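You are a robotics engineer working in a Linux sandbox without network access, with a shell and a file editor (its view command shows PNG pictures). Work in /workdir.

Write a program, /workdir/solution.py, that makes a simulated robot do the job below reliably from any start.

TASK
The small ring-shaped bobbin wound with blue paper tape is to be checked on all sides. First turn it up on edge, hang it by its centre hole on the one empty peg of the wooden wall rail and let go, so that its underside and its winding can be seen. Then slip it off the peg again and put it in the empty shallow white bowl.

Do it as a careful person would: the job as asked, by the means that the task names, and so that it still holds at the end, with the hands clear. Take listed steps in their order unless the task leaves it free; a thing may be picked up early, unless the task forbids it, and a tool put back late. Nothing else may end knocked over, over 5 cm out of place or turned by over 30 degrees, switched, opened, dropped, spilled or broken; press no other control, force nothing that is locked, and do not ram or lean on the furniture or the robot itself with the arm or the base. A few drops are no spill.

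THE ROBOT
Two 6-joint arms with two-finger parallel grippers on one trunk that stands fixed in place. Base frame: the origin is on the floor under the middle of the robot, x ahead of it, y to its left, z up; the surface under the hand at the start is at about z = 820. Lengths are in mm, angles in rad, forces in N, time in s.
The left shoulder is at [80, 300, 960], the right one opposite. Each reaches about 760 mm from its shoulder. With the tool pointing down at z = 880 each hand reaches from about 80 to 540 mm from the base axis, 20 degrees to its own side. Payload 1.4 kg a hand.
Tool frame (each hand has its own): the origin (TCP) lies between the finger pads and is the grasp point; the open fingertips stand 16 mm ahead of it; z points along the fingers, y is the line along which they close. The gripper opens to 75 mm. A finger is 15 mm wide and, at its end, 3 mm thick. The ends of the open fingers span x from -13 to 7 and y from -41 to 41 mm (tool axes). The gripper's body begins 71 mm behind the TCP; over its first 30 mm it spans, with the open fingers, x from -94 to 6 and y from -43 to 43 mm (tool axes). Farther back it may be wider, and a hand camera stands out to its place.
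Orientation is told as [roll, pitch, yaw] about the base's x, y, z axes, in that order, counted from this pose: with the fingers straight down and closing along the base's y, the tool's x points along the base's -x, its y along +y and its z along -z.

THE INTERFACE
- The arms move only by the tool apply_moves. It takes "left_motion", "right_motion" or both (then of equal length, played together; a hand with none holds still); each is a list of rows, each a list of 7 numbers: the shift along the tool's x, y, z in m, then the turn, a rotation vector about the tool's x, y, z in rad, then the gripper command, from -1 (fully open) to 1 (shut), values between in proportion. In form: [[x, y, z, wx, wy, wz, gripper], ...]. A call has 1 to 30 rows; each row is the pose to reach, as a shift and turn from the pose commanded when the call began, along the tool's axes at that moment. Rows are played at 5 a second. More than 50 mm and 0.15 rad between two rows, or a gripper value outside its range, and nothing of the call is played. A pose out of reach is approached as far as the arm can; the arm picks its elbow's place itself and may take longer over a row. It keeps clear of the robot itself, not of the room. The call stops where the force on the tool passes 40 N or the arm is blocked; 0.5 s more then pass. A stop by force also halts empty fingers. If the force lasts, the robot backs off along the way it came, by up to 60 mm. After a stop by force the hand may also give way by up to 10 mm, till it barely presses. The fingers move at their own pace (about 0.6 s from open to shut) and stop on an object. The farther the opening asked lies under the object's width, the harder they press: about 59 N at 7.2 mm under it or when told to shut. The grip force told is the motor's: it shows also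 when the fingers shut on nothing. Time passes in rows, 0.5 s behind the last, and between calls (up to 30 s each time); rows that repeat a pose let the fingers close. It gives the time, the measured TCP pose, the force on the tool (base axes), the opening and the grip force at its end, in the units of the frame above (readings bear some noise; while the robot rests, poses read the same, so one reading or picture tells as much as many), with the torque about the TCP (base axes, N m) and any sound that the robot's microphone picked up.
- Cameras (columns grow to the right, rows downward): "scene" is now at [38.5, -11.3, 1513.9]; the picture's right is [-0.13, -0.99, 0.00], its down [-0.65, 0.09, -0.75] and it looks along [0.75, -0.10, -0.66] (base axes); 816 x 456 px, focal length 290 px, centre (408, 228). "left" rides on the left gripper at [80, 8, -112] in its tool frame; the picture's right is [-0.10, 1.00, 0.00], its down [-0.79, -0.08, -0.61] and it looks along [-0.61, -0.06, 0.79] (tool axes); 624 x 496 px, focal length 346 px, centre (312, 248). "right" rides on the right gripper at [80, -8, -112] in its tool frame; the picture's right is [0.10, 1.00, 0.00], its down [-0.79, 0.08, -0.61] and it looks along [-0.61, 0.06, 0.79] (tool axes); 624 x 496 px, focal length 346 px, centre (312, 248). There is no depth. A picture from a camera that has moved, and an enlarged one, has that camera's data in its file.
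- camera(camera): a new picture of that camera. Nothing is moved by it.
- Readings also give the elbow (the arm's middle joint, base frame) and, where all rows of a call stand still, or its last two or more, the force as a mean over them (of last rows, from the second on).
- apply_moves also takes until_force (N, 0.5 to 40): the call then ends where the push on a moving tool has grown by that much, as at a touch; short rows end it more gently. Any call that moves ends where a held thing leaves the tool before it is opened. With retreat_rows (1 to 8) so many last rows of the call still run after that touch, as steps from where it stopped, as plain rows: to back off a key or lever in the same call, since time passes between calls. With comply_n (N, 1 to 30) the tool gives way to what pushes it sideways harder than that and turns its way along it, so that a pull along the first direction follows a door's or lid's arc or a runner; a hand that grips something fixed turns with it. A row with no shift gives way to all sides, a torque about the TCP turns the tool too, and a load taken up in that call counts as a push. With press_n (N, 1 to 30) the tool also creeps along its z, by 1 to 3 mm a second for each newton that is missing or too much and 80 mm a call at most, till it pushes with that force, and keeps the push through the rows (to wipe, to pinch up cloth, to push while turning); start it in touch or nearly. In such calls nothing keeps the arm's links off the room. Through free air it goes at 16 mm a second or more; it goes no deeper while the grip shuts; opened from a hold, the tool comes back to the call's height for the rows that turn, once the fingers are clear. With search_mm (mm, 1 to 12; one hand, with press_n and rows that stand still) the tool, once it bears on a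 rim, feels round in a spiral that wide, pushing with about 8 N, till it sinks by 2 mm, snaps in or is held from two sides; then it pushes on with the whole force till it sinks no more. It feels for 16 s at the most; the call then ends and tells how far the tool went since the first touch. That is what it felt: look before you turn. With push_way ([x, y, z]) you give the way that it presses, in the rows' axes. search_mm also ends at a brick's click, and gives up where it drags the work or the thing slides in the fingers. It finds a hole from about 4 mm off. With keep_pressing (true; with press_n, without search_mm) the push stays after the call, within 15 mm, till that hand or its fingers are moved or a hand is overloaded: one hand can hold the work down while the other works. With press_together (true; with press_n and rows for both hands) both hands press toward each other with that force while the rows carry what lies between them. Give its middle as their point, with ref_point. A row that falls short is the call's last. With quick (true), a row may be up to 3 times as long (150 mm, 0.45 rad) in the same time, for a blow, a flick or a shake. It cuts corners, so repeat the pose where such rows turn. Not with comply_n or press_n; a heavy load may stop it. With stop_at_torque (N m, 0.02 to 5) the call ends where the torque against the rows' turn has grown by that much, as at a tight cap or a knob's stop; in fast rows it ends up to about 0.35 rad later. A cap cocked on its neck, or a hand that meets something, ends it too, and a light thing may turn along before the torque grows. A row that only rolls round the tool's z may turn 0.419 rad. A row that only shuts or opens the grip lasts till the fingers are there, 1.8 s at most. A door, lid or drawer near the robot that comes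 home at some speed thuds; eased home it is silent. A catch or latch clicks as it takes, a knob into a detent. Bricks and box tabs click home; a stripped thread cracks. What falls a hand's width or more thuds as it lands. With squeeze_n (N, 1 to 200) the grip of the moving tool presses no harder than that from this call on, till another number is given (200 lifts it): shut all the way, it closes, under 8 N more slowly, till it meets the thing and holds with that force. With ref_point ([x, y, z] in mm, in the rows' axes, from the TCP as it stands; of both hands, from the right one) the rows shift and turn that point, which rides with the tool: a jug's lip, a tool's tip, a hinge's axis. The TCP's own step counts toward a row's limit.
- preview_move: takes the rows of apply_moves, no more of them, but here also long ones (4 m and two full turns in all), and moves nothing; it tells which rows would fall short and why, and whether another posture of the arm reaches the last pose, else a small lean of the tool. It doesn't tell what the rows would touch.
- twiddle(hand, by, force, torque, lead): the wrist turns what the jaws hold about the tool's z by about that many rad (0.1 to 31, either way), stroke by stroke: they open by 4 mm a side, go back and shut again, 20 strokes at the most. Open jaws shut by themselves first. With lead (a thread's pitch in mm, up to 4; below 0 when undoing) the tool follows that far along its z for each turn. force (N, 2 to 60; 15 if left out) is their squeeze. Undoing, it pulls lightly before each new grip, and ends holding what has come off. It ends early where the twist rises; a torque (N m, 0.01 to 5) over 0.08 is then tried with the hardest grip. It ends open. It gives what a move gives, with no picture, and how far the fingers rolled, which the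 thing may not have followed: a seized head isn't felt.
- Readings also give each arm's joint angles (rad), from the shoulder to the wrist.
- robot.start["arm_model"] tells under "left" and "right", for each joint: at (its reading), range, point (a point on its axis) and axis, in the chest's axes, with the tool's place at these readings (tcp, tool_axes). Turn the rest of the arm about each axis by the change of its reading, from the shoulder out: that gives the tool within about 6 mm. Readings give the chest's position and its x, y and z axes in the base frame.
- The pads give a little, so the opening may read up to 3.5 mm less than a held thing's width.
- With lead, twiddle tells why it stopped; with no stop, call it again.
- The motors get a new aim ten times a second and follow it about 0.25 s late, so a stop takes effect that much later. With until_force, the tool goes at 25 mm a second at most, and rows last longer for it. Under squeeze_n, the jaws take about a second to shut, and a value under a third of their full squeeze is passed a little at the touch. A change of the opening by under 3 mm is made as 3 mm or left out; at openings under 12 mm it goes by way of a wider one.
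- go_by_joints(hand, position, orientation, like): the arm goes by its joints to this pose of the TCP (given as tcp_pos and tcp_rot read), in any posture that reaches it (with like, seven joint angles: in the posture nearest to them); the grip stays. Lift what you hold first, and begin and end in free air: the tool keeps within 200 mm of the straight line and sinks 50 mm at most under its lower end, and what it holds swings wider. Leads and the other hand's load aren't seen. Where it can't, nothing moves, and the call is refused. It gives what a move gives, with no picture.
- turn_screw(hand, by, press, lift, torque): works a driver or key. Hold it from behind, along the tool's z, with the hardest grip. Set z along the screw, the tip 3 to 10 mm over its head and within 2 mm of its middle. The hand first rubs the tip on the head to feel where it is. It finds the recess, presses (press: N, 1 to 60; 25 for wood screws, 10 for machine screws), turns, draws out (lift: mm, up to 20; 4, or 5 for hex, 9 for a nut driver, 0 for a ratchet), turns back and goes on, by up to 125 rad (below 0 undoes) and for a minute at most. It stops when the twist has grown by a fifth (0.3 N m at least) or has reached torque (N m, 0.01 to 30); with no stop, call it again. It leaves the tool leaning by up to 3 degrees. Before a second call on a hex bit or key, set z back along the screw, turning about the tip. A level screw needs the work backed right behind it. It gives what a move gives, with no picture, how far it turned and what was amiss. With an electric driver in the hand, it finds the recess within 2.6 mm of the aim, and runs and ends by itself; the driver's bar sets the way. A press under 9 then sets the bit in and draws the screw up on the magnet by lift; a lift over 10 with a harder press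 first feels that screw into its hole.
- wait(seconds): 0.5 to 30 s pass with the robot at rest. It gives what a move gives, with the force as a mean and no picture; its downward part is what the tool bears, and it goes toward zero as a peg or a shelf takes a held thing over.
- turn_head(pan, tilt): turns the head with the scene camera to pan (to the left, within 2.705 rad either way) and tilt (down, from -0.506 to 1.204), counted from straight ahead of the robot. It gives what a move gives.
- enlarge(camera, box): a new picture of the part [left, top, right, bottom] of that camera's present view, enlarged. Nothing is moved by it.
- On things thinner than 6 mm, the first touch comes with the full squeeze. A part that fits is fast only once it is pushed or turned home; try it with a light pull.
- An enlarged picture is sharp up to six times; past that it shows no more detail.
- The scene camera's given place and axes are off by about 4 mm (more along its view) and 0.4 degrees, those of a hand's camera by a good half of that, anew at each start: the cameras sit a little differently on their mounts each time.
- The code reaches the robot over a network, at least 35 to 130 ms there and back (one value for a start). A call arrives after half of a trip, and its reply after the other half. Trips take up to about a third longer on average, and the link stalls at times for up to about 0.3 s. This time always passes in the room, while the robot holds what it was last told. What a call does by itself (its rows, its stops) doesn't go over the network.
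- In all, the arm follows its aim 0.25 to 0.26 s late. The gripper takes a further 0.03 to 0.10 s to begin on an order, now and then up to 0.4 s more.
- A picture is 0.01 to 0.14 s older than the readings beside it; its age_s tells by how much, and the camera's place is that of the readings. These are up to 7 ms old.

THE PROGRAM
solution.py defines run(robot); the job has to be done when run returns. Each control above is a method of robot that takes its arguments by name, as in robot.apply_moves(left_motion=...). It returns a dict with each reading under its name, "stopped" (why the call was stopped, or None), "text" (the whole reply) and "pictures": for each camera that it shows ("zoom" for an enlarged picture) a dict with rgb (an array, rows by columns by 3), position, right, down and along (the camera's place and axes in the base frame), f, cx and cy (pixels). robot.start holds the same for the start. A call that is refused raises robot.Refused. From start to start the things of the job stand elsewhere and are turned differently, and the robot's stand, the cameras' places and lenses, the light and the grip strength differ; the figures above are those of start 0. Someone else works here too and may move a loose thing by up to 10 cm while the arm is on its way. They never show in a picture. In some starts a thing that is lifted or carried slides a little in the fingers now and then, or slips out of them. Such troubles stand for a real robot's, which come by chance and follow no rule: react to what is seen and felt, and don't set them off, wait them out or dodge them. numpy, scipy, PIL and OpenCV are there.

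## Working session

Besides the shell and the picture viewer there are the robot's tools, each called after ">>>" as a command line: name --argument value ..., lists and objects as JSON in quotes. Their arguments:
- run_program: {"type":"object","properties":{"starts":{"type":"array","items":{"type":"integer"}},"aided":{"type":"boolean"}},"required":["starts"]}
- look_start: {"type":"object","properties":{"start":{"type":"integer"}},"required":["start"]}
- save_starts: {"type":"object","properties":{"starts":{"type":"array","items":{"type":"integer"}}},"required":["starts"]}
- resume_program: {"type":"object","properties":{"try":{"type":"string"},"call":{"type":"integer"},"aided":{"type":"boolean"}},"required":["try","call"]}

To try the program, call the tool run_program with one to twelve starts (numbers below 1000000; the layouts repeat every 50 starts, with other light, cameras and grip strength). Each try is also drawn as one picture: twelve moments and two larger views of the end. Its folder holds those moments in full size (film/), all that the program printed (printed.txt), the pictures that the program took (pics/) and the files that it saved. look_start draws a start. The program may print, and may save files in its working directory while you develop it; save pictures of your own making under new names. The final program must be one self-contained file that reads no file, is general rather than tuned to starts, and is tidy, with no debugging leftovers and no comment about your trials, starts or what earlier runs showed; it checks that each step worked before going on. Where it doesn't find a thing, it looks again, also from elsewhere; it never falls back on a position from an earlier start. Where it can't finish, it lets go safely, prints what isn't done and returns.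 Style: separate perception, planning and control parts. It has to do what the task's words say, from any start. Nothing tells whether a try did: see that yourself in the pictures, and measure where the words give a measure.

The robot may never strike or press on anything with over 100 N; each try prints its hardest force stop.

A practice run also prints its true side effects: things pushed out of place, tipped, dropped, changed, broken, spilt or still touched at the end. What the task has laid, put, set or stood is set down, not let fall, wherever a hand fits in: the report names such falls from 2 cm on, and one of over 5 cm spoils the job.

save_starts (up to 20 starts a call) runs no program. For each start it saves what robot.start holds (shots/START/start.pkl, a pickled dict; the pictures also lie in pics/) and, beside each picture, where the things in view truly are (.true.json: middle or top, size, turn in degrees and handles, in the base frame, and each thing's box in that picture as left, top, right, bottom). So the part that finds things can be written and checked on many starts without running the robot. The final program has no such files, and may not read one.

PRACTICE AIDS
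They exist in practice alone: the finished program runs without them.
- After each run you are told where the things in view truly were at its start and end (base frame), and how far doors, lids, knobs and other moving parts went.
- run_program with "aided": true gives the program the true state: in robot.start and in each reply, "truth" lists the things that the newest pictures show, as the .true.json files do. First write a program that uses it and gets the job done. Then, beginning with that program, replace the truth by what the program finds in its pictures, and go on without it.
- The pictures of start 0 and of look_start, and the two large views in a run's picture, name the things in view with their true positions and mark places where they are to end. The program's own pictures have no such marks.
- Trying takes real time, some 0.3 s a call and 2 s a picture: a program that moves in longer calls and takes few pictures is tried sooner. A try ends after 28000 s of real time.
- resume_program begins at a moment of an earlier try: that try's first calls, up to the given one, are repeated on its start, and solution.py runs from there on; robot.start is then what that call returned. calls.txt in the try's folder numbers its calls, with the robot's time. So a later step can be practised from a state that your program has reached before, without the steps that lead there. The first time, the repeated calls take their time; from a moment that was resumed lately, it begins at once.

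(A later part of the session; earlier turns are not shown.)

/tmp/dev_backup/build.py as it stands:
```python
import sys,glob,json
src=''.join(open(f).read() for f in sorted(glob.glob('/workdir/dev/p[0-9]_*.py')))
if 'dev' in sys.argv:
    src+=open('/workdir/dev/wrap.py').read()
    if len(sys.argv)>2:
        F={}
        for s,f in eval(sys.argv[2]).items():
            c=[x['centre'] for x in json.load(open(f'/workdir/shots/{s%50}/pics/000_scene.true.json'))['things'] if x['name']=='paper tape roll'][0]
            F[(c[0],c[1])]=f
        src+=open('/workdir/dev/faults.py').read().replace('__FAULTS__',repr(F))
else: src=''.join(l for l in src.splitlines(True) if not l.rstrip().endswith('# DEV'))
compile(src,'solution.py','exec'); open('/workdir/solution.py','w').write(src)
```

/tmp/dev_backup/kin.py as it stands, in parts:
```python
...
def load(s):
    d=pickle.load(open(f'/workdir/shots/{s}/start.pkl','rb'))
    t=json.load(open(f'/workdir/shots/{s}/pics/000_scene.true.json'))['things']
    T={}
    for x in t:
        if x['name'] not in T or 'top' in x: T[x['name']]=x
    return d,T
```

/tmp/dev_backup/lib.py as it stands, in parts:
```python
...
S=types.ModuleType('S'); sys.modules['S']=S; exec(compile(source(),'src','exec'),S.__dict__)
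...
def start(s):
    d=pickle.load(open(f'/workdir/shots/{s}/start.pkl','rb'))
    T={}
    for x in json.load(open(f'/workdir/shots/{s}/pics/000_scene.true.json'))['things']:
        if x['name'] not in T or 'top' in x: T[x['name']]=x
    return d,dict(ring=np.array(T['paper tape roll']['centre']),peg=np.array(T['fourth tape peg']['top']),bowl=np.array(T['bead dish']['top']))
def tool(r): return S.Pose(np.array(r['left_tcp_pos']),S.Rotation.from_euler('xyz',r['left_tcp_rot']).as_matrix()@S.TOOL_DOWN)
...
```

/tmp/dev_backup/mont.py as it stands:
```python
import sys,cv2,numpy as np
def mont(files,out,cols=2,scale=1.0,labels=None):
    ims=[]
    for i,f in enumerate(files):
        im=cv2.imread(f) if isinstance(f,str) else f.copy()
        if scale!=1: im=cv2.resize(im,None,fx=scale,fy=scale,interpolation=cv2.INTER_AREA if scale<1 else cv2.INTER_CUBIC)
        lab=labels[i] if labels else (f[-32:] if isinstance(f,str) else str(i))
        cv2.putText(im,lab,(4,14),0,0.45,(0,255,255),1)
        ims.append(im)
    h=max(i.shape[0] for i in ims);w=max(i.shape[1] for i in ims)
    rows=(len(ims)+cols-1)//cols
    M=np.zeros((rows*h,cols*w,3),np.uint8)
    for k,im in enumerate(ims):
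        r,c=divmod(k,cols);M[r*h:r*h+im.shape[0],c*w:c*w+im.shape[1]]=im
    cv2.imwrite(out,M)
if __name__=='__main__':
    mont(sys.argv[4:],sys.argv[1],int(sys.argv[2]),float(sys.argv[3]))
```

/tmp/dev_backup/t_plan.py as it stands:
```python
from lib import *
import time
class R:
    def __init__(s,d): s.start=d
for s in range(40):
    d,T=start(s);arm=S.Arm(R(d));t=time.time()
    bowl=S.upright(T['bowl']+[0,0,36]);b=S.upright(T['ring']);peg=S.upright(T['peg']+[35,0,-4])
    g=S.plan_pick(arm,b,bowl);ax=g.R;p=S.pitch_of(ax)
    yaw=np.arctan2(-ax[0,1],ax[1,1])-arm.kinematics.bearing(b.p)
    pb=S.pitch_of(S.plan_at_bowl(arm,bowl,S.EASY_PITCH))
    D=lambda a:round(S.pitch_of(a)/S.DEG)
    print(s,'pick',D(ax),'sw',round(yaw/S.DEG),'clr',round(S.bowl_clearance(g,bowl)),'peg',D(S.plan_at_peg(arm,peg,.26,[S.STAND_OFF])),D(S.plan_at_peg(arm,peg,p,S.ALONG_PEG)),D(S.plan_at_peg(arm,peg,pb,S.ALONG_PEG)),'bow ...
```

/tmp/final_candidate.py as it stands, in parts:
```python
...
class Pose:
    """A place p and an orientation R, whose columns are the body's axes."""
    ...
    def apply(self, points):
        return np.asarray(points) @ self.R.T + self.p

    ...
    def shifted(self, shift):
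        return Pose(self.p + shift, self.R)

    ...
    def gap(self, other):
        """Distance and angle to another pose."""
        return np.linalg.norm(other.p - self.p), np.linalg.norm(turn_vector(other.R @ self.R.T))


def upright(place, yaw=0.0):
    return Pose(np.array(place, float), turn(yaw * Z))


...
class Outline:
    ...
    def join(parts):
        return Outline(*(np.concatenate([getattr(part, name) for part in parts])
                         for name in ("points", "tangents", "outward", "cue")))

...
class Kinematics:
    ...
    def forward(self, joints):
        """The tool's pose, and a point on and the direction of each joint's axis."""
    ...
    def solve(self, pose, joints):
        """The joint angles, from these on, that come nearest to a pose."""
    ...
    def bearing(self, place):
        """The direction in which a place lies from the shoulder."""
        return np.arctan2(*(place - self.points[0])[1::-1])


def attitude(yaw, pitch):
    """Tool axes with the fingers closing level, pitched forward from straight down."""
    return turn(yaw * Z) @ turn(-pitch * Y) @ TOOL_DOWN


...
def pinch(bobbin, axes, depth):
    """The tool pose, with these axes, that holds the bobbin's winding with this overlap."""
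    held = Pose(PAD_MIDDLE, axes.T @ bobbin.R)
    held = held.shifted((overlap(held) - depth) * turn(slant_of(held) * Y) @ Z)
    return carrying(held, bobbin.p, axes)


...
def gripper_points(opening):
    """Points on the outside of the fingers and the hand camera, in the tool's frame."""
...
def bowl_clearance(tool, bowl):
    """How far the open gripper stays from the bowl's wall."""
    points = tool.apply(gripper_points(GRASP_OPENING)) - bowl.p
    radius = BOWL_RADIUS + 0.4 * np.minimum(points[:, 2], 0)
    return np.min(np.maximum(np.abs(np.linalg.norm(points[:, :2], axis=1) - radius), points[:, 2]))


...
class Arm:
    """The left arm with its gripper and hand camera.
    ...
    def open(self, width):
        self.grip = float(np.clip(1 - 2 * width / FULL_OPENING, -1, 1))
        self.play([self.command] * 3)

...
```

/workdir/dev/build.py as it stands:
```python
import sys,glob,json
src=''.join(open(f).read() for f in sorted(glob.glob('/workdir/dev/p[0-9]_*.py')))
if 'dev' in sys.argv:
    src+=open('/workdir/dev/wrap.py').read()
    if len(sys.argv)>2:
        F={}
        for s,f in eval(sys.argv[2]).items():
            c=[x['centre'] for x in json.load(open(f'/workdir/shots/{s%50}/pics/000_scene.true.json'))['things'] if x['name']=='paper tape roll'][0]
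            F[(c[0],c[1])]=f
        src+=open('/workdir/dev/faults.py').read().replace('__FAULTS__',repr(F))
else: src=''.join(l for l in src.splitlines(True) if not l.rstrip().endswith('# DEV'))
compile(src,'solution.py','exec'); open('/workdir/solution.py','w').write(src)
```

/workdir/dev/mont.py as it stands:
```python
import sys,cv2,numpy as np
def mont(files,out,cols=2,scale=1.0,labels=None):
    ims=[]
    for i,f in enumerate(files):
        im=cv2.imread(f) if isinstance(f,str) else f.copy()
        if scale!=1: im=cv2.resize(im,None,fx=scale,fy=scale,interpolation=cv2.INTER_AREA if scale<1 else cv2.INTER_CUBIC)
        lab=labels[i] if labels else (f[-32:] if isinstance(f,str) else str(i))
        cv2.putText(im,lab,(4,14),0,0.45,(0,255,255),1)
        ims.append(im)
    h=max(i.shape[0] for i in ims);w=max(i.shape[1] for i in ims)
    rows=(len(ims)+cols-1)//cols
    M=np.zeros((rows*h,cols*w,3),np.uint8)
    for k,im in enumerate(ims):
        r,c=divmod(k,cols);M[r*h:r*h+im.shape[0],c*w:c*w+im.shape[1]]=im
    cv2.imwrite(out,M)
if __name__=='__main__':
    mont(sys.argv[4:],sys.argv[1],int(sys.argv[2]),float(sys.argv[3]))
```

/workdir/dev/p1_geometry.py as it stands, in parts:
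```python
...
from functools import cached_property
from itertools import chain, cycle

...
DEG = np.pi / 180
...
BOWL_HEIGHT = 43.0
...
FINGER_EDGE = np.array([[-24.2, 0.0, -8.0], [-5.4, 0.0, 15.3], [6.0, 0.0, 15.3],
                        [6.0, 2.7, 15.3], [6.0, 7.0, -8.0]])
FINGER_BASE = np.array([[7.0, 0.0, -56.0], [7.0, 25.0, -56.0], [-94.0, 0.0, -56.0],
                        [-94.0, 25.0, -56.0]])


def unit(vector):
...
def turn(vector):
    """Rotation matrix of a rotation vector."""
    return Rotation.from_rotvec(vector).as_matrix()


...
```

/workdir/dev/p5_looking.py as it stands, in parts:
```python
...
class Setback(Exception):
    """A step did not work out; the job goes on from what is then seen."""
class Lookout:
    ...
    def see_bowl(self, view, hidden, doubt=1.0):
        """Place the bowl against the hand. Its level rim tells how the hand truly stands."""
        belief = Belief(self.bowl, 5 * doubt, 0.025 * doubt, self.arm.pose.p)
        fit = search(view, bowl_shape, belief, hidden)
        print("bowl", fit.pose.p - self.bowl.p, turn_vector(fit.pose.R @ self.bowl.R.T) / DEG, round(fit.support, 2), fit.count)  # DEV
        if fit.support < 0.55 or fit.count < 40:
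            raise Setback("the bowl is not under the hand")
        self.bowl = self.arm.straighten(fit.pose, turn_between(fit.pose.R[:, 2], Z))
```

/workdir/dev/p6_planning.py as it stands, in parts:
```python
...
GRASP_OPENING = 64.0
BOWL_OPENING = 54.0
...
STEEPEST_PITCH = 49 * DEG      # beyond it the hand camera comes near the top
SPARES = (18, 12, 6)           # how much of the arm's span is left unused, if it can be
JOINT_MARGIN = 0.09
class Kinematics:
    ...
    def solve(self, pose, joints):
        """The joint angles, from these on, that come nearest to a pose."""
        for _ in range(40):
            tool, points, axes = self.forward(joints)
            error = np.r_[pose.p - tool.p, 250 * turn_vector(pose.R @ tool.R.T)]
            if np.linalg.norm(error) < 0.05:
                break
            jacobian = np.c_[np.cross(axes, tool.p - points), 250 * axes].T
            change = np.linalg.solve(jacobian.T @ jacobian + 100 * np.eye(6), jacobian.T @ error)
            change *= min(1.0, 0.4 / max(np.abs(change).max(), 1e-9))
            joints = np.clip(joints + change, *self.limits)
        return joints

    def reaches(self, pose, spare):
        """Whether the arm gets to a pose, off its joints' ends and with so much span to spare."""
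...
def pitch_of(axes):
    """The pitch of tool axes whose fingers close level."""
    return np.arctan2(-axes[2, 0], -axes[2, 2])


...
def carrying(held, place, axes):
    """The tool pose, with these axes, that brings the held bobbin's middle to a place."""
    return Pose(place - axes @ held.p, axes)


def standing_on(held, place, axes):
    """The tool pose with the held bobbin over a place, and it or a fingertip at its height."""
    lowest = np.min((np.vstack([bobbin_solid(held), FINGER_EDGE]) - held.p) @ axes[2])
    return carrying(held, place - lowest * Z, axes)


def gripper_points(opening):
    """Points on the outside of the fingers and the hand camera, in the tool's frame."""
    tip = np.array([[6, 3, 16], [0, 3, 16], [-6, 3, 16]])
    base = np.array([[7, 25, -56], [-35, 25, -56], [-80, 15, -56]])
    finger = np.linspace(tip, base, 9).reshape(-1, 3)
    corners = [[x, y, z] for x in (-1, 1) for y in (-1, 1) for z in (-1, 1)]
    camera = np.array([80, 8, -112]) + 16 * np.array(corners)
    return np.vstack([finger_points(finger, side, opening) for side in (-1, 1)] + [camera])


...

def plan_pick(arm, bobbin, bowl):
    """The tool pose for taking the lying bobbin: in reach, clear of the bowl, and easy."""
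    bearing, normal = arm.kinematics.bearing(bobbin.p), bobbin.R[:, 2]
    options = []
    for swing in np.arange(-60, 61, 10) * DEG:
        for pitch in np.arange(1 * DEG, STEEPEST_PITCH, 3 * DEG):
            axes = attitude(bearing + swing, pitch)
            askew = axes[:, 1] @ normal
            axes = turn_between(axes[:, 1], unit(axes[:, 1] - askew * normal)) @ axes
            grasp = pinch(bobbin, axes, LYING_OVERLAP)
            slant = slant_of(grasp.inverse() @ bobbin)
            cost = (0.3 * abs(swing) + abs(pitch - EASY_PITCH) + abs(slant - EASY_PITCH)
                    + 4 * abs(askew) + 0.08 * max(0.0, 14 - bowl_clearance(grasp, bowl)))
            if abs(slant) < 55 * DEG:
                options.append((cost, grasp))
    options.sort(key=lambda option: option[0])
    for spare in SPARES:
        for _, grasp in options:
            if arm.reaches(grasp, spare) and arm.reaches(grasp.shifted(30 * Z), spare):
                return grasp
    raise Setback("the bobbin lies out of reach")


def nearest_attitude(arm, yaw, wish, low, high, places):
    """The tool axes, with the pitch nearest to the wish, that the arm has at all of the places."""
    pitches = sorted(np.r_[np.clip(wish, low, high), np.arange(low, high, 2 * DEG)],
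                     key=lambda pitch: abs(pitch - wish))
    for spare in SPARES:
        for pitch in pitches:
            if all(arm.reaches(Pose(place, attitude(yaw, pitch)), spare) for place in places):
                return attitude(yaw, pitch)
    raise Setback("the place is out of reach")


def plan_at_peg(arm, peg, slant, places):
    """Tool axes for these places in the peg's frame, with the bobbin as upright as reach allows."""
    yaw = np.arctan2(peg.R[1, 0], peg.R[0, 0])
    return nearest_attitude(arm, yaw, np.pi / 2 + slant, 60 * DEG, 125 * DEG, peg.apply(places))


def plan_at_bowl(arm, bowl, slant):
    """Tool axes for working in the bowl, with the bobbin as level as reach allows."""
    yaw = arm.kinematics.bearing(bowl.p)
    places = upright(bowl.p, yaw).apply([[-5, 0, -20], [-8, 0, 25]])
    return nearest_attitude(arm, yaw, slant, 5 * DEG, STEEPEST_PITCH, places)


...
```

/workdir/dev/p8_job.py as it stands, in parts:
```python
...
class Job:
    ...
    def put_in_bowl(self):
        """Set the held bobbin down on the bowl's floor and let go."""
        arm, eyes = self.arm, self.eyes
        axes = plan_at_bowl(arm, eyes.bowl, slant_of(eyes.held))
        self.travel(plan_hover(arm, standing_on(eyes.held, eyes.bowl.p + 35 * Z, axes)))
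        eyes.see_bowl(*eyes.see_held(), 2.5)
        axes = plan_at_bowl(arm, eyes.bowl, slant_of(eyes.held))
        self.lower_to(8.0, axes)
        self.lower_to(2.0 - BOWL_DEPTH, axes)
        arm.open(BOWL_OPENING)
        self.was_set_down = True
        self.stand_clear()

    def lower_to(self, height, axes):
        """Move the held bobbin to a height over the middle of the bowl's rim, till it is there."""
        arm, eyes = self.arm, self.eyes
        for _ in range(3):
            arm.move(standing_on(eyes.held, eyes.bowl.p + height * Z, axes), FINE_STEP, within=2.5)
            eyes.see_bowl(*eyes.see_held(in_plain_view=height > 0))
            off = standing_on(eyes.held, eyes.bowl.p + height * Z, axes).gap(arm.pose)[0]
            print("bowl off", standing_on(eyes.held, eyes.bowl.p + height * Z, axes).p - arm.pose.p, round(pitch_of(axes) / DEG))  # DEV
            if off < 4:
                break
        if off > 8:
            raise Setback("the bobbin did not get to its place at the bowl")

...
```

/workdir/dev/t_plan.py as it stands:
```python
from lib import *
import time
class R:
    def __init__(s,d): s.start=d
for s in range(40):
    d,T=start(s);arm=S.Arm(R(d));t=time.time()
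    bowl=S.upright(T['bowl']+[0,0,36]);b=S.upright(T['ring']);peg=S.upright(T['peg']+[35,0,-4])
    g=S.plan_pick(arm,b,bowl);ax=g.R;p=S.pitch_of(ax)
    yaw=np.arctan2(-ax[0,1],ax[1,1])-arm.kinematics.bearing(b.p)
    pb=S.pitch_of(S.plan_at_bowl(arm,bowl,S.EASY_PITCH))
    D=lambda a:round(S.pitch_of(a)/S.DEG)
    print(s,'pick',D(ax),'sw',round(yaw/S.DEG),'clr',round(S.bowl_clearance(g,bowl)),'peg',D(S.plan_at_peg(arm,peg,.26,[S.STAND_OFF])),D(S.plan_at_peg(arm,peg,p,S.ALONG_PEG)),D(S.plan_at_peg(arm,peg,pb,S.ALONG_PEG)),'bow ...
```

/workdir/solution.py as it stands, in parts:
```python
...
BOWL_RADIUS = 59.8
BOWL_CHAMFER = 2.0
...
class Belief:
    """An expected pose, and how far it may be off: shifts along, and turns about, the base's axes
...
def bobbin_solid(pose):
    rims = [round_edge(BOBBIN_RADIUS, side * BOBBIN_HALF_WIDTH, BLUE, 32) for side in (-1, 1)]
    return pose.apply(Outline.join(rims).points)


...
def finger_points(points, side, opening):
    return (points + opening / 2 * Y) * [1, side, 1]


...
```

```bash
cd /workdir/dev && cat > /tmp/t_far.py <<'EOF'
import sys; sys.path.insert(0,'/workdir/dev')
from lib import *
class R:
    def __init__(s,d): s.start=d
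D=[];B=[]
for s in range(50):
    d,T=start(s); sh=np.array([80,300])
    D.append((round(np.linalg.norm(T['bowl'][:2]-sh)),s)); B.append((round(np.linalg.norm(T['ring'][:2]-sh)),s))
print('bowl dist',sorted(D)[-8:]); print('ring dist',sorted(B)[-5:])
d,T=start(42); arm=S.Arm(R(d)); K=arm.kinematics
print('span',K.span,'points',K.points[:4])
bowl=S.upright(T['bowl']+[0,0,36]); yaw=K.bearing(bowl.p)
out=np.array([np.cos(yaw),np.sin(yaw),0])
for pitch in (35,40,45,49,53,57,61,65,70):
    ax=S.attitude(yaw,np.radians(pitch)); row=[]
    for back in (0,10,20,30):
        sp=[]
        for h in (-20,25):
            pose=S.Pose(bowl.p-(back+6)*out+h*S.Z,ax)
            j=K.solve(pose,K.home); tool,pts,_=K.forward(j)
            sp.append('%4.0f'%(K.span-np.linalg.norm(pts[3]-pts[1])-tool.gap(pose)[0]))
        row.append('/'.join(sp))
    # clearance with a level bobbin held at this slant, set down in the middle
    b=S.upright(bowl.p+[0,0,-S.BOWL_DEPTH+S.BOBBIN_HALF_WIDTH+2])
    cl=[]
    for back in (0,10,20):
        g=S.pinch(b.shifted(-back*out),ax,16)
        pts=g.apply(S.gripper_points(S.BOWL_OPENING))
        cl.append('%5.1f'%S.bowl_clearance(g,bowl))
    print(pitch,'spare',' | '.join(row),'  clearance',*cl,' camera low point over top %.0f'%(pts[-8:,2].min()-820),'tcp',(g.p-bowl.p+20*out)@out,(g.p-bowl.p)[2])
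for x in json.load(open('/workdir/shots/42/pics/000_scene.true.json'))['things']:
    if any(k in x['name'] for k in ('dish','glue','jar','cup','jug')): print({k:v for k,v in x.items() if k!='box'})
EOF
python3 /tmp/t_far.py
```

```text
bowl dist [(572, 1), (577, 39), (582, 10), (590, 16), (606, 0), (614, 13), (624, 28), (677, 42)]
ring dist [(517, 13), (517, 25), (528, 32), (555, 40), (622, 33)]
span 516.315525231859 points [[  60.   299.8  919. ]
 [  80.   299.7  959.9]
 [ 198.9  299.1 1195.6]
 [ 441.2  297.9 1125.2]]
35 spare  -50/ -58 |  -41/ -48 |  -33/ -41 |  -24/ -33   clearance   3.0   0.1   1.1  camera low point over top 48 tcp -7.087280233912949 -19.02551510427213
40 spare  -32/ -40 |  -24/ -32 |  -15/ -24 |   -6/ -15   clearance   1.3   1.4   1.4  camera low point over top 35 tcp -7.638571178260018 -19.422794362160403
45 spare  -16/ -23 |   -6/ -15 |    2/  -6 |   11/   2   clearance   0.9   0.3   1.4  camera low point over top 23 tcp -8.131727983645291 -19.938625560726564
49 spare   -2/  -9 |    7/  -1 |   17/   8 |   27/  18   clearance   1.1   0.6   1.4  camera low point over top 13 tcp -8.481859070097373 -20.43403937510857
53 spare   11/   4 |   21/  13 |   31/  23 |   41/  33   clearance   0.1   1.4   1.4  camera low point over top 3 tcp -8.79066739175339 -21.000417085489858
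57 spare   25/  18 |   35/  28 |   45/  38 |   55/  47   clearance   1.3   2.3   1.4  camera low point over top -7 tcp -9.056648465511582 -21.63499935659752
61 spare   37/  31 |   47/  41 |   57/  51 |   67/  61   clearance   2.2   2.0   1.5  camera low point over top -17 tcp -9.278506458316942 -22.33469456739465
65 spare   48/  44 |   58/  54 |   68/  64 |   78/  73   clearance   1.5   1.6   1.3  camera low point over top -27 tcp -9.45516050032954 -23.096093873147424
70 spare   60/  58 |   70/  68 |   80/  77 |   90/  87   clearance   0.7   1.2   0.7  camera low point over top -39 tcp -9.611120184117471 -24.128936082401765
{'name': 'bead dish', 'top': [622.0, -105.0, 827.0], 'size': [54.0, 54.0], 'yaw': -79.0}
{'name': 'paint cup', 'centre': [477.0, -170.0, 851.0], 'size': [70.0, 68.0, 62.0], 'yaw': -90.0, 'tilt': 0, 'foot_top_z': [820.0, 882.0]}
{'name': 'bead dish', 'centre': [622.0, -105.0, 842.0], 'size': [120.0, 117.0, 43.0], 'yaw': -79.0, 'tilt': 0, 'foot_top_z': [820.0, 863.0]}
```

```bash
cd /workdir/dev && cp -r . /tmp/dev_backup2 && python3 - <<'EOF'
def rep(f,a,b,n=1):
    s=open(f).read(); assert s.count(a)==n,(f,a,s.count(a)); open(f,'w').write(s.replace(a,b))
rep('p1_geometry.py','''                        [-94.0, 25.0, -56.0]])
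''','''                        [-94.0, 25.0, -56.0]])
CAMERA_CORNERS = np.array([80.0, 8.0, -112.0]) + list(product((-16.0, 16.0), repeat=3))
''')
rep('p1_geometry.py','from itertools import chain, cycle','from itertools import chain, cycle, product')
rep('p6_planning.py','''    corners = [[x, y, z] for x in (-1, 1) for y in (-1, 1) for z in (-1, 1)]
    camera = np.array([80, 8, -112]) + 16 * np.array(corners)
    return np.vstack([finger_points(finger, side, opening) for side in (-1, 1)] + [camera])
''','''    return np.vstack([finger_points(finger, side, opening) for side in (-1, 1)] + [CAMERA_CORNERS])
''')
s=open('p6_planning.py').read(); i=s.index('def standing_on'); j=s.index('def gripper_points')
s=s[:i]+'''def over_bowl(held, bowl, height, axes):
    """The tool pose with the held bobbin over the bowl's middle, and it or a fingertip at a height
    over the rim, or as near to that as keeps the hand camera off the top."""
    lowest = np.min((np.vstack([bobbin_solid(held), FINGER_EDGE]) - held.p) @ axes[2])
    camera = np.min((CAMERA_CORNERS - held.p) @ axes[2])
    rise = max(height - lowest, CAMERA_GAP - BOWL_HEIGHT - camera)
    return carrying(held, bowl.p + rise * Z, axes)


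'''+s[j:]
i=s.index('def nearest_attitude'); j=s.index('def plan_at_peg')
s=s[:i]+'''def nearest_attitude(arm, yaw, wish, low, high, places, beyond=0.0):
    """The tool axes, with the pitch nearest to the wish, that the arm has at all of the places.

    Only where nothing else will do is the highest pitch passed, by at most so much beyond."""
    pitches = sorted(np.r_[np.clip(wish, low, high), np.arange(low, high, 2 * DEG)],
                     key=lambda pitch: abs(pitch - wish))
    last_resorts = product(SPARES[-1:], np.arange(high, high + beyond, DEG))
    for spare, pitch in chain(product(SPARES, pitches), last_resorts):
        if all(arm.reaches(Pose(place, attitude(yaw, pitch)), spare) for place in places):
            return attitude(yaw, pitch)
    raise Setback("the place is out of reach")


'''+s[j:]
open('p6_planning.py','w').write(s)
rep('p6_planning.py','return nearest_attitude(arm, yaw, slant, 5 * DEG, STEEPEST_PITCH, places)','return nearest_attitude(arm, yaw, slant, 5 * DEG, STEEPEST_PITCH, places, beyond=14 * DEG)')
rep('p6_planning.py','''SPARES = (18''','''CAMERA_GAP = 8.0               # the least room under the hand camera
SPARES = (18''')
rep('p8_job.py','standing_on(eyes.held, eyes.bowl.p + 35 * Z, axes)','over_bowl(eyes.held, eyes.bowl, 35.0, axes)')
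rep('p8_job.py','standing_on(eyes.held, eyes.bowl.p + height * Z, axes)','over_bowl(eyes.held, eyes.bowl, height, axes)',3)
rep('p5_looking.py','''        belief = Belief(self.bowl, 5 * doubt''','''        if view.camera.p[2] < self.bowl.p[2] + 12:     # seen edge on, the rim tells nothing new
            return
        belief = Belief(self.bowl, 5 * doubt''')
EOF
grep -n standing_on p*.py; python3 build.py && awk 'length>100 {print FNR": "$0}' ../solution.py
cat > /tmp/t_far2.py <<'EOF'
import sys; sys.path.insert(0,'/workdir/dev')
from lib import *
class R:
    def __init__(s,d): s.start=d
d,T=start(42); arm=S.Arm(R(d)); K=arm.kinematics
yaw=K.bearing(T['bowl']); out=np.array([np.cos(yaw),np.sin(yaw),0])
for extra in (-70,-50,-35,-20,-10,0,10,20,30,40):
    bowl=S.upright(T['bowl']+[0,0,36]+extra*out)
    try: ax=S.plan_at_bowl(arm,bowl,S.EASY_PITCH)
    except S.Setback as e: print(677+extra,e); continue
    slant=min(S.pitch_of(ax),35*S.DEG); held=S.Pose(np.array([-3.5,0,10.5]),S.turn(slant*S.Y))
    g=S.over_bowl(held,bowl,2-S.BOWL_DEPTH,ax); b=g@held
    f=np.linspace([6,3,16],[7,25,-56],73); res=[]
    for op in (42,50,54):
        p=g.apply(S.finger_points(f,1,op))-bowl.p; k=np.argmin(abs(p[:,2])); res.append(round(np.hypot(*p[k,:2]),1))
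    print(677+extra,'pitch',round(S.pitch_of(ax)/S.DEG),'centre falls %.0f'%(b.p[2]-(bowl.p[2]-36+7.5)),'edge over floor %.0f'%(S.bobbin_solid(b)[:,2].min()-bowl.p[2]+36),'cam over rim %.0f'%(g.apply([80,8,-112])[2]-bowl.p[2]),'finger radius at rim',res)
EOF
python3 /tmp/t_far2.py; python3 build.py dev
```

```text
607 pitch 41 centre falls 4 edge over floor 2 cam over rim 14 finger radius at rim [np.float64(51.2), np.float64(54.2), np.float64(55.8)]
627 pitch 45 centre falls 6 edge over floor 2 cam over rim 5 finger radius at rim [np.float64(53.7), np.float64(56.6), np.float64(58.2)]
642 pitch 47 centre falls 7 edge over floor 2 cam over rim 0 finger radius at rim [np.float64(55.0), np.float64(57.9), np.float64(59.4)]
657 pitch 49 centre falls 7 edge over floor 2 cam over rim -4 finger radius at rim [np.float64(56.3), np.float64(59.1), np.float64(60.6)]
667 pitch 51 centre falls 8 edge over floor 2 cam over rim -8 finger radius at rim [np.float64(57.6), np.float64(60.4), np.float64(61.8)]
677 pitch 54 centre falls 11 edge over floor 4 cam over rim -13 finger radius at rim [np.float64(56.7), np.float64(59.5), np.float64(61.0)]
687 pitch 56 centre falls 16 edge over floor 9 cam over rim -13 finger radius at rim [np.float64(51.4), np.float64(54.4), np.float64(55.9)]
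697 pitch 59 centre falls 24 edge over floor 15 cam over rim -13 finger radius at rim [np.float64(43.0), np.float64(46.2), np.float64(47.8)]
707 pitch 62 centre falls 31 edge over floor 22 cam over rim -13 finger radius at rim [np.float64(33.4), np.float64(37.0), np.float64(38.8)]
717 the place is out of reach
```

```bash
cd /workdir/dev && python3 - <<'EOF'
s=open('p6_planning.py').read(); i=s.index('def over_bowl'); j=s.index('def plan_pick')
s=s[:i]+'''def finger_backs(opening):
    """Points on the outside of the fingers, in the tool's frame."""
    tip = np.array([[6, 3, 16], [0, 3, 16], [-6, 3, 16]])
    base = np.array([[7, 25, -56], [-35, 25, -56], [-80, 15, -56]])
    finger = np.linspace(tip, base, 37).reshape(-1, 3)
    return np.vstack([finger_points(finger, side, opening) for side in (-1, 1)])


def over_bowl(held, bowl, height, axes):
    """The tool pose with the held bobbin over the bowl's middle, and it or a fingertip at a height
    over the rim, or as near to that as keeps the fingers off the rim and the camera off the top."""
    tool = carrying(held, np.zeros(3), axes)
    lowest = tool.apply(np.vstack([bobbin_solid(held), FINGER_EDGE]))[:, 2].min()
    fingers = tool.apply(finger_backs(BOWL_OPENING))
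    outside = np.linalg.norm(fingers[:, :2], axis=1) > BOWL_RADIUS - BOWL_CHAMFER
    camera = tool.apply(CAMERA_CORNERS)[:, 2].min()
    rise = max(height - lowest, -fingers[outside, 2].min(), CAMERA_GAP - BOWL_HEIGHT - camera)
    return tool.shifted(bowl.p + rise * Z)


def bowl_clearance(tool, bowl):
    """How far the open gripper stays from the bowl's wall."""
    points = tool.apply(np.vstack([finger_backs(GRASP_OPENING), CAMERA_CORNERS])) - bowl.p
    radius = BOWL_RADIUS + 0.4 * np.minimum(points[:, 2], 0)
    return np.min(np.maximum(np.abs(np.linalg.norm(points[:, :2], axis=1) - radius), points[:, 2]))


'''+s[j:]
open('p6_planning.py','w').write(s)
EOF
python3 build.py && awk 'length>100 {print FNR": "$0}' ../solution.py; grep -n gripper_points p*.py; python3 /tmp/t_far2.py | sed 's/np.float64//g'; sed -i 's/range(40)/range(50)/; s/\[S.STAND_OFF\]/[S.STAND_OFFS[0]]/' t_plan.py; python3 t_plan.py; python3 build.py dev
```

```text
607 pitch 41 centre falls 4 edge over floor 2 cam over rim 14 finger radius at rim [(51.2), (54.2), (55.8)]
627 pitch 45 centre falls 6 edge over floor 2 cam over rim 5 finger radius at rim [(53.7), (56.6), (58.2)]
642 pitch 47 centre falls 7 edge over floor 2 cam over rim 1 finger radius at rim [(54.2), (57.1), (58.7)]
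657 pitch 49 centre falls 8 edge over floor 3 cam over rim -3 finger radius at rim [(54.7), (57.6), (59.1)]
667 pitch 51 centre falls 11 edge over floor 5 cam over rim -5 finger radius at rim [(53.7), (56.6), (58.1)]
677 pitch 54 centre falls 13 edge over floor 6 cam over rim -11 finger radius at rim [(54.3), (57.2), (58.7)]
687 pitch 56 centre falls 16 edge over floor 9 cam over rim -13 finger radius at rim [(51.4), (54.4), (55.9)]
697 pitch 59 centre falls 24 edge over floor 15 cam over rim -13 finger radius at rim [(43.0), (46.2), (47.8)]
707 pitch 62 centre falls 31 edge over floor 22 cam over rim -13 finger radius at rim [(33.4), (37.0), (38.8)]
717 the place is out of reach
0 pick 22 sw 0 clr 67 peg 105 112 118 bowl 39 0.2 | 1 pick 22 sw 0 clr 94 peg 105 112 123 bowl 33 0.1
2 pick 22 sw 0 clr 57 peg 105 112 112 bowl 22 0.1 | 3 pick 22 sw 0 clr 12 peg 105 112 112 bowl 22 0.1
4 pick 22 sw 0 clr 48 peg 105 112 113 bowl 23 0.1 | 5 pick 22 sw 0 clr 48 peg 105 112 112 bowl 22 0.1
6 pick 22 sw 0 clr 62 peg 105 112 112 bowl 22 0.1 | 7 pick 22 sw 0 clr 42 peg 105 112 112 bowl 22 0.1
8 pick 22 sw 0 clr 67 peg 105 112 112 bowl 22 0.1 | 9 pick 22 sw 0 clr 26 peg 105 112 112 bowl 22 0.1
10 pick 22 sw 0 clr 55 peg 105 112 125 bowl 35 0.2 | 11 pick 22 sw 0 clr 85 peg 105 112 115 bowl 25 0.1
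12 pick 22 sw 0 clr 34 peg 105 112 112 bowl 22 0.1 | 13 pick 22 sw 0 clr 37 peg 105 112 125 bowl 43 0.2
14 pick 22 sw 0 clr 40 peg 105 112 112 bowl 22 0.1 | 15 pick 22 sw 0 clr 23 peg 105 112 117 bowl 27 0.1
16 pick 22 sw 0 clr 81 peg 105 112 125 bowl 37 0.2 | 17 pick 22 sw -10 clr 14 peg 105 112 112 bowl 22 0.1
18 pick 22 sw 0 clr 77 peg 105 112 112 bowl 22 0.1 | 19 pick 22 sw 0 clr 40 peg 105 112 112 bowl 22 0.1
20 pick 22 sw 0 clr 25 peg 105 112 112 bowl 22 0.1 | 21 pick 22 sw 0 clr 99 peg 105 112 121 bowl 31 0.1
22 pick 22 sw 0 clr 60 peg 105 112 112 bowl 22 0.1 | 23 pick 22 sw 0 clr 35 peg 105 112 112 bowl 22 0.1
24 pick 22 sw 0 clr 47 peg 105 112 112 bowl 22 0.1 | 25 pick 22 sw 0 clr 52 peg 105 112 119 bowl 29 0.1
26 pick 22 sw 0 clr 34 peg 105 112 112 bowl 22 0.1 | 27 pick 22 sw 0 clr 26 peg 105 112 112 bowl 22 0.1
28 pick 22 sw 0 clr 81 peg 105 112 125 bowl 45 0.2 | 29 pick 22 sw 0 clr 48 peg 105 112 121 bowl 31 0.1
30 pick 22 sw -50 clr 15 peg 105 112 117 bowl 27 0.1 | 31 pick 22 sw 0 clr 49 peg 105 112 112 bowl 22 0.1
32 pick 22 sw 0 clr 28 peg 105 112 112 bowl 22 0.1 | 33 pick 43 sw 0 clr 97 peg 105 125 115 bowl 25 1.4
34 pick 22 sw 0 clr 57 peg 105 112 119 bowl 29 0.1 | 35 pick 22 sw 0 clr 37 peg 105 112 121 bowl 31 0.1
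36 pick 22 sw 0 clr 125 peg 105 112 112 bowl 22 0.1 | 37 pick 22 sw 0 clr 23 peg 105 112 121 bowl 31 0.1
38 pick 22 sw 0 clr 92 peg 105 112 119 bowl 29 0.1 | 39 pick 22 sw 0 clr 36 peg 105 112 123 bowl 33 0.1
40 pick 28 sw 0 clr 188 peg 105 118 112 bowl 22 0.2 | 41 pick 22 sw 0 clr 47 peg 105 112 112 bowl 22 0.1
42 pick 22 sw 0 clr 150 peg 105 112 125 bowl 54 0.7 | 43 pick 22 sw 0 clr 16 peg 105 112 112 bowl 22 0.1
44 pick 22 sw 0 clr 22 peg 105 112 112 bowl 22 0.1 | 45 pick 22 sw 0 clr 18 peg 105 112 112 bowl 22 0.1
46 pick 22 sw 0 clr 39 peg 105 112 112 bowl 22 0.1 | 47 pick 22 sw 0 clr 42 peg 105 112 112 bowl 22 0.1
48 pick 22 sw 0 clr 23 peg 105 112 112 bowl 22 0.1 | 49 pick 22 sw 0 clr 62 peg 105 112 121 bowl 31 0.1
```

>>> run_program --starts '[42,92,142,28]' --aided true

```text
start 42: the program ran to its end; ended at 135 s after 88 calls; force stops 0; side effects: none; picture: runs/021_start42/film.png
truly, at the start (base frame, mm): paper tape roll middle [437.0, 88.0, 827.0], turned -140.0 degrees; fourth tape peg top [800.0, 345.0, 1119.0], turned -90.0 degrees; bead dish top [622.0, -105.0, 827.0], turned -79.0 degrees; stirring stick middle [457.0, -245.0, 821.0], turned -6.0 degrees; yellow card leaf middle [415.0, 353.0, 764.0], turned to 158.0 degrees (shut 180.0, open 0.0); folded card middle [415.0, 350.0, 750.0], turned -95.0 degrees; paint cup middle [477.0, -170.0, 851.0], turned -90.0 degrees; card tag middle [260.0, 350.0, 750.0], turned -81.0 degrees; cotton rag middle [543.0, -427.0, 821.0], its own corners [[436.0, -330.0, 821.0], [444.0, -528.0, 821.0], [643.0, -520.0, 821.0], [635.0, -323.0, 821.0]], 100% lying open; green card leaf middle [410.0, 478.0, 764.0], turned to 158.0 degrees (shut 180.0, open 0.0); folded card middle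 [410.0, 475.0, 750.0], turned -87.0 degrees; card tag middle [270.0, 435.0, 750.0], turned -94.0 degrees; top right craft chest drawer middle [542.0, -359.0, 661.0], slid to 0.0 (shut 0.0, open 343.0); card tag middle [265.0, 515.0, 750.0], turned -84.0 degrees; bead dish middle [622.0, -105.0, 842.0], turned -79.0 degrees; ink pad lid middle [485.0, 585.0, 762.0], turned -78.0 degrees
truly, at the end (base frame, mm): paper tape roll middle [622.0, -103.0, 834.0], turned -153.0 degrees; fourth tape peg top [800.0, 345.0, 1119.0], turned -90.0 degrees; bead dish top [622.0, -105.0, 827.0], turned -79.0 degrees; stirring stick middle [457.0, -245.0, 821.0], turned -6.0 degrees; paint cup middle [477.0, -170.0, 851.0], turned -90.0 degrees; cotton rag middle [543.0, -427.0, 821.0], its own corners [[436.0, -330.0, 821.0], [444.0, -528.0, 821.0], [643.0, -520.0, 821.0], [635.0, -323.0, 821.0]], 100% lying open; yellow card leaf middle [415.0, 353.0, 764.0], turned to 158.0 degrees (shut 180.0, open 0.0); folded card middle [415.0, 350.0, 750.0], turned -95.0 degrees; green card leaf middle [410.0, 478.0, 764.0], turned to 158.0 degrees (shut 180.0, open 0.0); card tag middle [260.0, 350.0, 750.0], turned -81.0 degrees; folded card middle [410.0, 475.0, 750.0], turned -87.0 degrees; top right craft chest drawer middle [542.0, -359.0, 661.0], slid to 0.0 (shut 0.0, open 343.0); card tag middle [270.0, 435.0, 750.0], turned -94.0 degrees; bead dish middle [622.0, -105.0, 842.0], turned -79.0 degrees; card tag middle [265.0, 515.0, 750.0], turned -84.0 degrees; water jug middle [723.0, -289.0, 883.0], turned 70.0 degrees
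truly, parts that move: yellow card leaf turns from 180 (shut) to 0 (open) degrees: 158 at the start, 158 to 158 on the way, 158 at the end; green card leaf turns from 180 (shut) to 0 (open) degrees: 158 at the start, 158 to 158 on the way, 158 at the end; top right craft chest drawer slides from 0 (shut) to 343 (open) mm: 0 at the start, 0 to 0 on the way, 0 at the end; top left craft chest drawer slides from 0 (shut) to 343 (open) mm: 0 at the start, 0 to 0 on the way, 0 at the end; seal embosser lever turns from 0 (shut) to 24 (open) degrees: -0 at the start, -0 to -0 on the way, -0 at the end; corner rounder lever turns from 0 (shut) to 24 (open) degrees: -0 at the start, -0 to -0 on the way, -0 at the end; mister button slides from 0 (shut) to 7 (open) mm: -0 at the start, -0 to -0 on the way, -0 at the end
Done: the bobbin has hung on the peg and now lies in the bowl.
real 171 cpu 34

start 92: the program ran to its end; ended at 119 s after 79 calls; force stops 0; side effects: none; picture: runs/021_start92/film.png
truly, at the start (base frame, mm): paper tape roll middle [437.0, 88.0, 827.0], turned -140.0 degrees; fourth tape peg top [800.0, 345.0, 1119.0], turned -90.0 degrees; bead dish top [622.0, -105.0, 827.0], turned -79.0 degrees; stirring stick middle [457.0, -245.0, 821.0], turned -6.0 degrees; yellow card leaf middle [415.0, 353.0, 764.0], turned to 158.0 degrees (shut 180.0, open 0.0); folded card middle [415.0, 350.0, 750.0], turned -95.0 degrees; paint cup middle [477.0, -170.0, 851.0], turned -90.0 degrees; card tag middle [260.0, 350.0, 750.0], turned -81.0 degrees; cotton rag middle [543.0, -427.0, 821.0], its own corners [[436.0, -330.0, 821.0], [444.0, -528.0, 821.0], [643.0, -520.0, 821.0], [635.0, -323.0, 821.0]], 100% lying open; green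 card leaf middle [410.0, 478.0, 764.0], turned to 158.0 degrees (shut 180.0, open 0.0); folded card middle [410.0, 475.0, 750.0], turned -87.0 degrees; card tag middle [270.0, 435.0, 750.0], turned -94.0 degrees; top right craft chest drawer middle [542.0, -359.0, 661.0], slid to 0.0 (shut 0.0, open 343.0); bead dish middle [622.0, -105.0, 842.0], turned -79.0 degrees; ink pad lid middle [485.0, 585.0, 762.0], turned -78.0 degrees; ink pad middle [485.0, 585.0, 756.0], turned -78.0 degrees
truly, at the end (base frame, mm): paper tape roll middle [618.0, -106.0, 834.0], turned -146.0 degrees; fourth tape peg top [800.0, 345.0, 1119.0], turned -90.0 degrees; bead dish top [621.0, -104.0, 827.0], turned -77.0 degrees; stirring stick middle [457.0, -245.0, 821.0], turned -6.0 degrees; paint cup middle [477.0, -170.0, 851.0], turned -90.0 degrees; cotton rag middle [543.0, -427.0, 821.0], its own corners [[436.0, -330.0, 821.0], [444.0, -528.0, 821.0], [643.0, -520.0, 821.0], [635.0, -323.0, 821.0]], 100% lying open; yellow card leaf middle [415.0, 353.0, 764.0], turned to 158.0 degrees (shut 180.0, open 0.0); folded card middle [415.0, 350.0, 750.0], turned -95.0 degrees; green card leaf middle [410.0, 478.0, 764.0], turned to 158.0 degrees (shut 180.0, open 0.0); card tag middle [260.0, 350.0, 750.0], turned -81.0 degrees; folded card middle [410.0, 475.0, 750.0], turned -87.0 degrees; top right craft chest drawer middle [542.0, -359.0, 661.0], slid to 0.0 (shut 0.0, open 343.0); card tag middle [270.0, 435.0, 750.0], turned -94.0 degrees; bead dish middle [621.0, -104.0, 842.0], turned -77.0 degrees; card tag middle [265.0, 515.0, 750.0], turned -84.0 degrees; water jug middle [723.0, -289.0, 883.0], turned 70.0 degrees
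truly, parts that move: yellow card leaf turns from 180 (shut) to 0 (open) degrees: 158 at the start, 158 to 158 on the way, 158 at the end; green card leaf turns from 180 (shut) to 0 (open) degrees: 158 at the start, 158 to 158 on the way, 158 at the end; top right craft chest drawer slides from 0 (shut) to 343 (open) mm: 0 at the start, 0 to 0 on the way, 0 at the end; top left craft chest drawer slides from 0 (shut) to 343 (open) mm: 0 at the start, 0 to 0 on the way, 0 at the end; seal embosser lever turns from 0 (shut) to 24 (open) degrees: -0 at the start, -0 to -0 on the way, -0 at the end; corner rounder lever turns from 0 (shut) to 24 (open) degrees: -0 at the start, -0 to -0 on the way, -0 at the end; mister button slides from 0 (shut) to 7 (open) mm: -0 at the start, -0 to -0 on the way, -0 at the end
Done: the bobbin has hung on the peg and now lies in the bowl.
real 164 cpu 32

start 142: the program ran to its end; ended at 130 s after 81 calls; force stops 0; side effects: none; picture: runs/021_start142/film.png
truly, at the start (base frame, mm): paper tape roll middle [437.0, 88.0, 827.0], turned -140.0 degrees; fourth tape peg top [800.0, 345.0, 1119.0], turned -90.0 degrees; bead dish top [622.0, -105.0, 827.0], turned -79.0 degrees; stirring stick middle [457.0, -245.0, 821.0], turned -6.0 degrees; yellow card leaf middle [415.0, 353.0, 764.0], turned to 158.0 degrees (shut 180.0, open 0.0); folded card middle [415.0, 350.0, 750.0], turned -95.0 degrees; paint cup middle [477.0, -170.0, 851.0], turned -90.0 degrees; card tag middle [260.0, 350.0, 750.0], turned -81.0 degrees; cotton rag middle [543.0, -427.0, 821.0], its own corners [[436.0, -330.0, 821.0], [444.0, -528.0, 821.0], [643.0, -520.0, 821.0], [635.0, -323.0, 821.0]], 100% lying open; green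 card leaf middle [410.0, 478.0, 764.0], turned to 158.0 degrees (shut 180.0, open 0.0); folded card middle [410.0, 475.0, 750.0], turned -87.0 degrees; card tag middle [270.0, 435.0, 750.0], turned -94.0 degrees; top right craft chest drawer middle [542.0, -359.0, 661.0], slid to 0.0 (shut 0.0, open 343.0); card tag middle [265.0, 515.0, 750.0], turned -84.0 degrees; bead dish middle [622.0, -105.0, 842.0], turned -79.0 degrees; ink pad lid middle [485.0, 585.0, 762.0], turned -78.0 degrees
truly, at the end (base frame, mm): paper tape roll middle [621.0, -106.0, 834.0], turned -144.0 degrees; fourth tape peg top [800.0, 345.0, 1119.0], turned -90.0 degrees; bead dish top [621.0, -105.0, 827.0], turned -79.0 degrees; stirring stick middle [457.0, -245.0, 821.0], turned -6.0 degrees; paint cup middle [477.0, -170.0, 851.0], turned -90.0 degrees; cotton rag middle [543.0, -427.0, 821.0], its own corners [[436.0, -330.0, 821.0], [444.0, -528.0, 821.0], [643.0, -520.0, 821.0], [635.0, -323.0, 821.0]], 100% lying open; yellow card leaf middle [415.0, 353.0, 764.0], turned to 158.0 degrees (shut 180.0, open 0.0); folded card middle [415.0, 350.0, 750.0], turned -95.0 degrees; green card leaf middle [410.0, 478.0, 764.0], turned to 158.0 degrees (shut 180.0, open 0.0); card tag middle [260.0, 350.0, 750.0], turned -81.0 degrees; top right craft chest drawer middle [542.0, -359.0, 661.0], slid to 0.0 (shut 0.0, open 343.0); folded card middle [410.0, 475.0, 750.0], turned -87.0 degrees; card tag middle [270.0, 435.0, 750.0], turned -94.0 degrees; bead dish middle [621.0, -105.0, 842.0], turned -79.0 degrees; water jug middle [723.0, -289.0, 883.0], turned 70.0 degrees; card tag middle [265.0, 515.0, 750.0], turned -84.0 degrees
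truly, parts that move: yellow card leaf turns from 180 (shut) to 0 (open) degrees: 158 at the start, 158 to 158 on the way, 158 at the end; green card leaf turns from 180 (shut) to 0 (open) degrees: 158 at the start, 158 to 158 on the way, 158 at the end; top right craft chest drawer slides from 0 (shut) to 343 (open) mm: 0 at the start, 0 to 0 on the way, 0 at the end; top left craft chest drawer slides from 0 (shut) to 343 (open) mm: 0 at the start, 0 to 0 on the way, 0 at the end; seal embosser lever turns from 0 (shut) to 24 (open) degrees: -0 at the start, -0 to -0 on the way, -0 at the end; corner rounder lever turns from 0 (shut) to 24 (open) degrees: -0 at the start, -0 to -0 on the way, -0 at the end; mister button slides from 0 (shut) to 7 (open) mm: -0 at the start, -0 to -0 on the way, -0 at the end
Done: the bobbin has hung on the peg and now lies in the bowl.
real 164 cpu 32

start 28: the program ran to its end; ended at 118 s after 79 calls; force stops 0; side effects: none; picture: runs/021_start28/film.png
truly, at the start (base frame, mm): paper tape roll middle [473.0, 118.0, 827.0], turned 17.0 degrees; fourth tape peg top [800.0, 345.0, 1119.0], turned -90.0 degrees; bead dish top [618.0, -17.0, 827.0], turned 7.0 degrees; yellow card leaf middle [415.0, 353.0, 764.0], turned to 158.0 degrees (shut 180.0, open 0.0); folded card middle [415.0, 350.0, 750.0], turned -95.0 degrees; stirring stick middle [554.0, -245.0, 821.0], turned -6.0 degrees; card tag middle [260.0, 350.0, 750.0], turned -81.0 degrees; cotton rag middle [543.0, -427.0, 821.0], its own corners [[436.0, -330.0, 821.0], [444.0, -528.0, 821.0], [643.0, -520.0, 821.0], [635.0, -323.0, 821.0]], 100% lying open; green card leaf middle [410.0, 478.0, 764.0], turned to 158.0 degrees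 (shut 180.0, open 0.0); folded card middle [410.0, 475.0, 750.0], turned -87.0 degrees; paint cup middle [574.0, -170.0, 851.0], turned -90.0 degrees; card tag middle [270.0, 435.0, 750.0], turned -94.0 degrees; top right craft chest drawer middle [542.0, -359.0, 661.0], slid to 0.0 (shut 0.0, open 343.0); card tag middle [265.0, 515.0, 750.0], turned -84.0 degrees; ink pad lid middle [485.0, 585.0, 762.0], turned -78.0 degrees; ink pad middle [485.0, 585.0, 756.0], turned -78.0 degrees
truly, at the end (base frame, mm): paper tape roll middle [615.0, -16.0, 834.0], turned 4.0 degrees; fourth tape peg top [800.0, 345.0, 1119.0], turned -90.0 degrees; bead dish top [618.0, -17.0, 827.0], turned 7.0 degrees; stirring stick middle [554.0, -245.0, 821.0], turned -6.0 degrees; cotton rag middle [543.0, -427.0, 821.0], its own corners [[436.0, -330.0, 821.0], [444.0, -528.0, 821.0], [643.0, -520.0, 821.0], [635.0, -323.0, 821.0]], 100% lying open; paint cup middle [574.0, -170.0, 851.0], turned -90.0 degrees; yellow card leaf middle [415.0, 353.0, 764.0], turned to 158.0 degrees (shut 180.0, open 0.0); folded card middle [415.0, 350.0, 750.0], turned -95.0 degrees; green card leaf middle [410.0, 478.0, 764.0], turned to 158.0 degrees (shut 180.0, open 0.0); top right craft chest drawer middle [542.0, -359.0, 661.0], slid to 0.0 (shut 0.0, open 343.0); card tag middle [260.0, 350.0, 750.0], turned -81.0 degrees; folded card middle [410.0, 475.0, 750.0], turned -87.0 degrees; card tag middle [270.0, 435.0, 750.0], turned -94.0 degrees; water jug middle [723.0, -289.0, 883.0], turned 70.0 degrees; card tag middle [265.0, 515.0, 750.0], turned -84.0 degrees; ink pad lid middle [485.0, 585.0, 762.0], turned -78.0 degrees
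truly, parts that move: yellow card leaf turns from 180 (shut) to 0 (open) degrees: 158 at the start, 158 to 158 on the way, 158 at the end; green card leaf turns from 180 (shut) to 0 (open) degrees: 158 at the start, 158 to 158 on the way, 158 at the end; top right craft chest drawer slides from 0 (shut) to 343 (open) mm: 0 at the start, 0 to 0 on the way, 0 at the end; seal embosser lever turns from 0 (shut) to 24 (open) degrees: -0 at the start, -0 to -0 on the way, -0 at the end; top left craft chest drawer slides from 0 (shut) to 343 (open) mm: 0 at the start, 0 to 0 on the way, 0 at the end; seal embosser ram slides from 0 (shut) to 6 (open) mm: 0 at the start, 0 to 0 on the way, 0 at the end; corner rounder lever turns from 0 (shut) to 24 (open) degrees: -0 at the start, -0 to -0 on the way, -0 at the end
Done: the bobbin has hung on the peg and now lies in the bowl.
real 158 cpu 31
```

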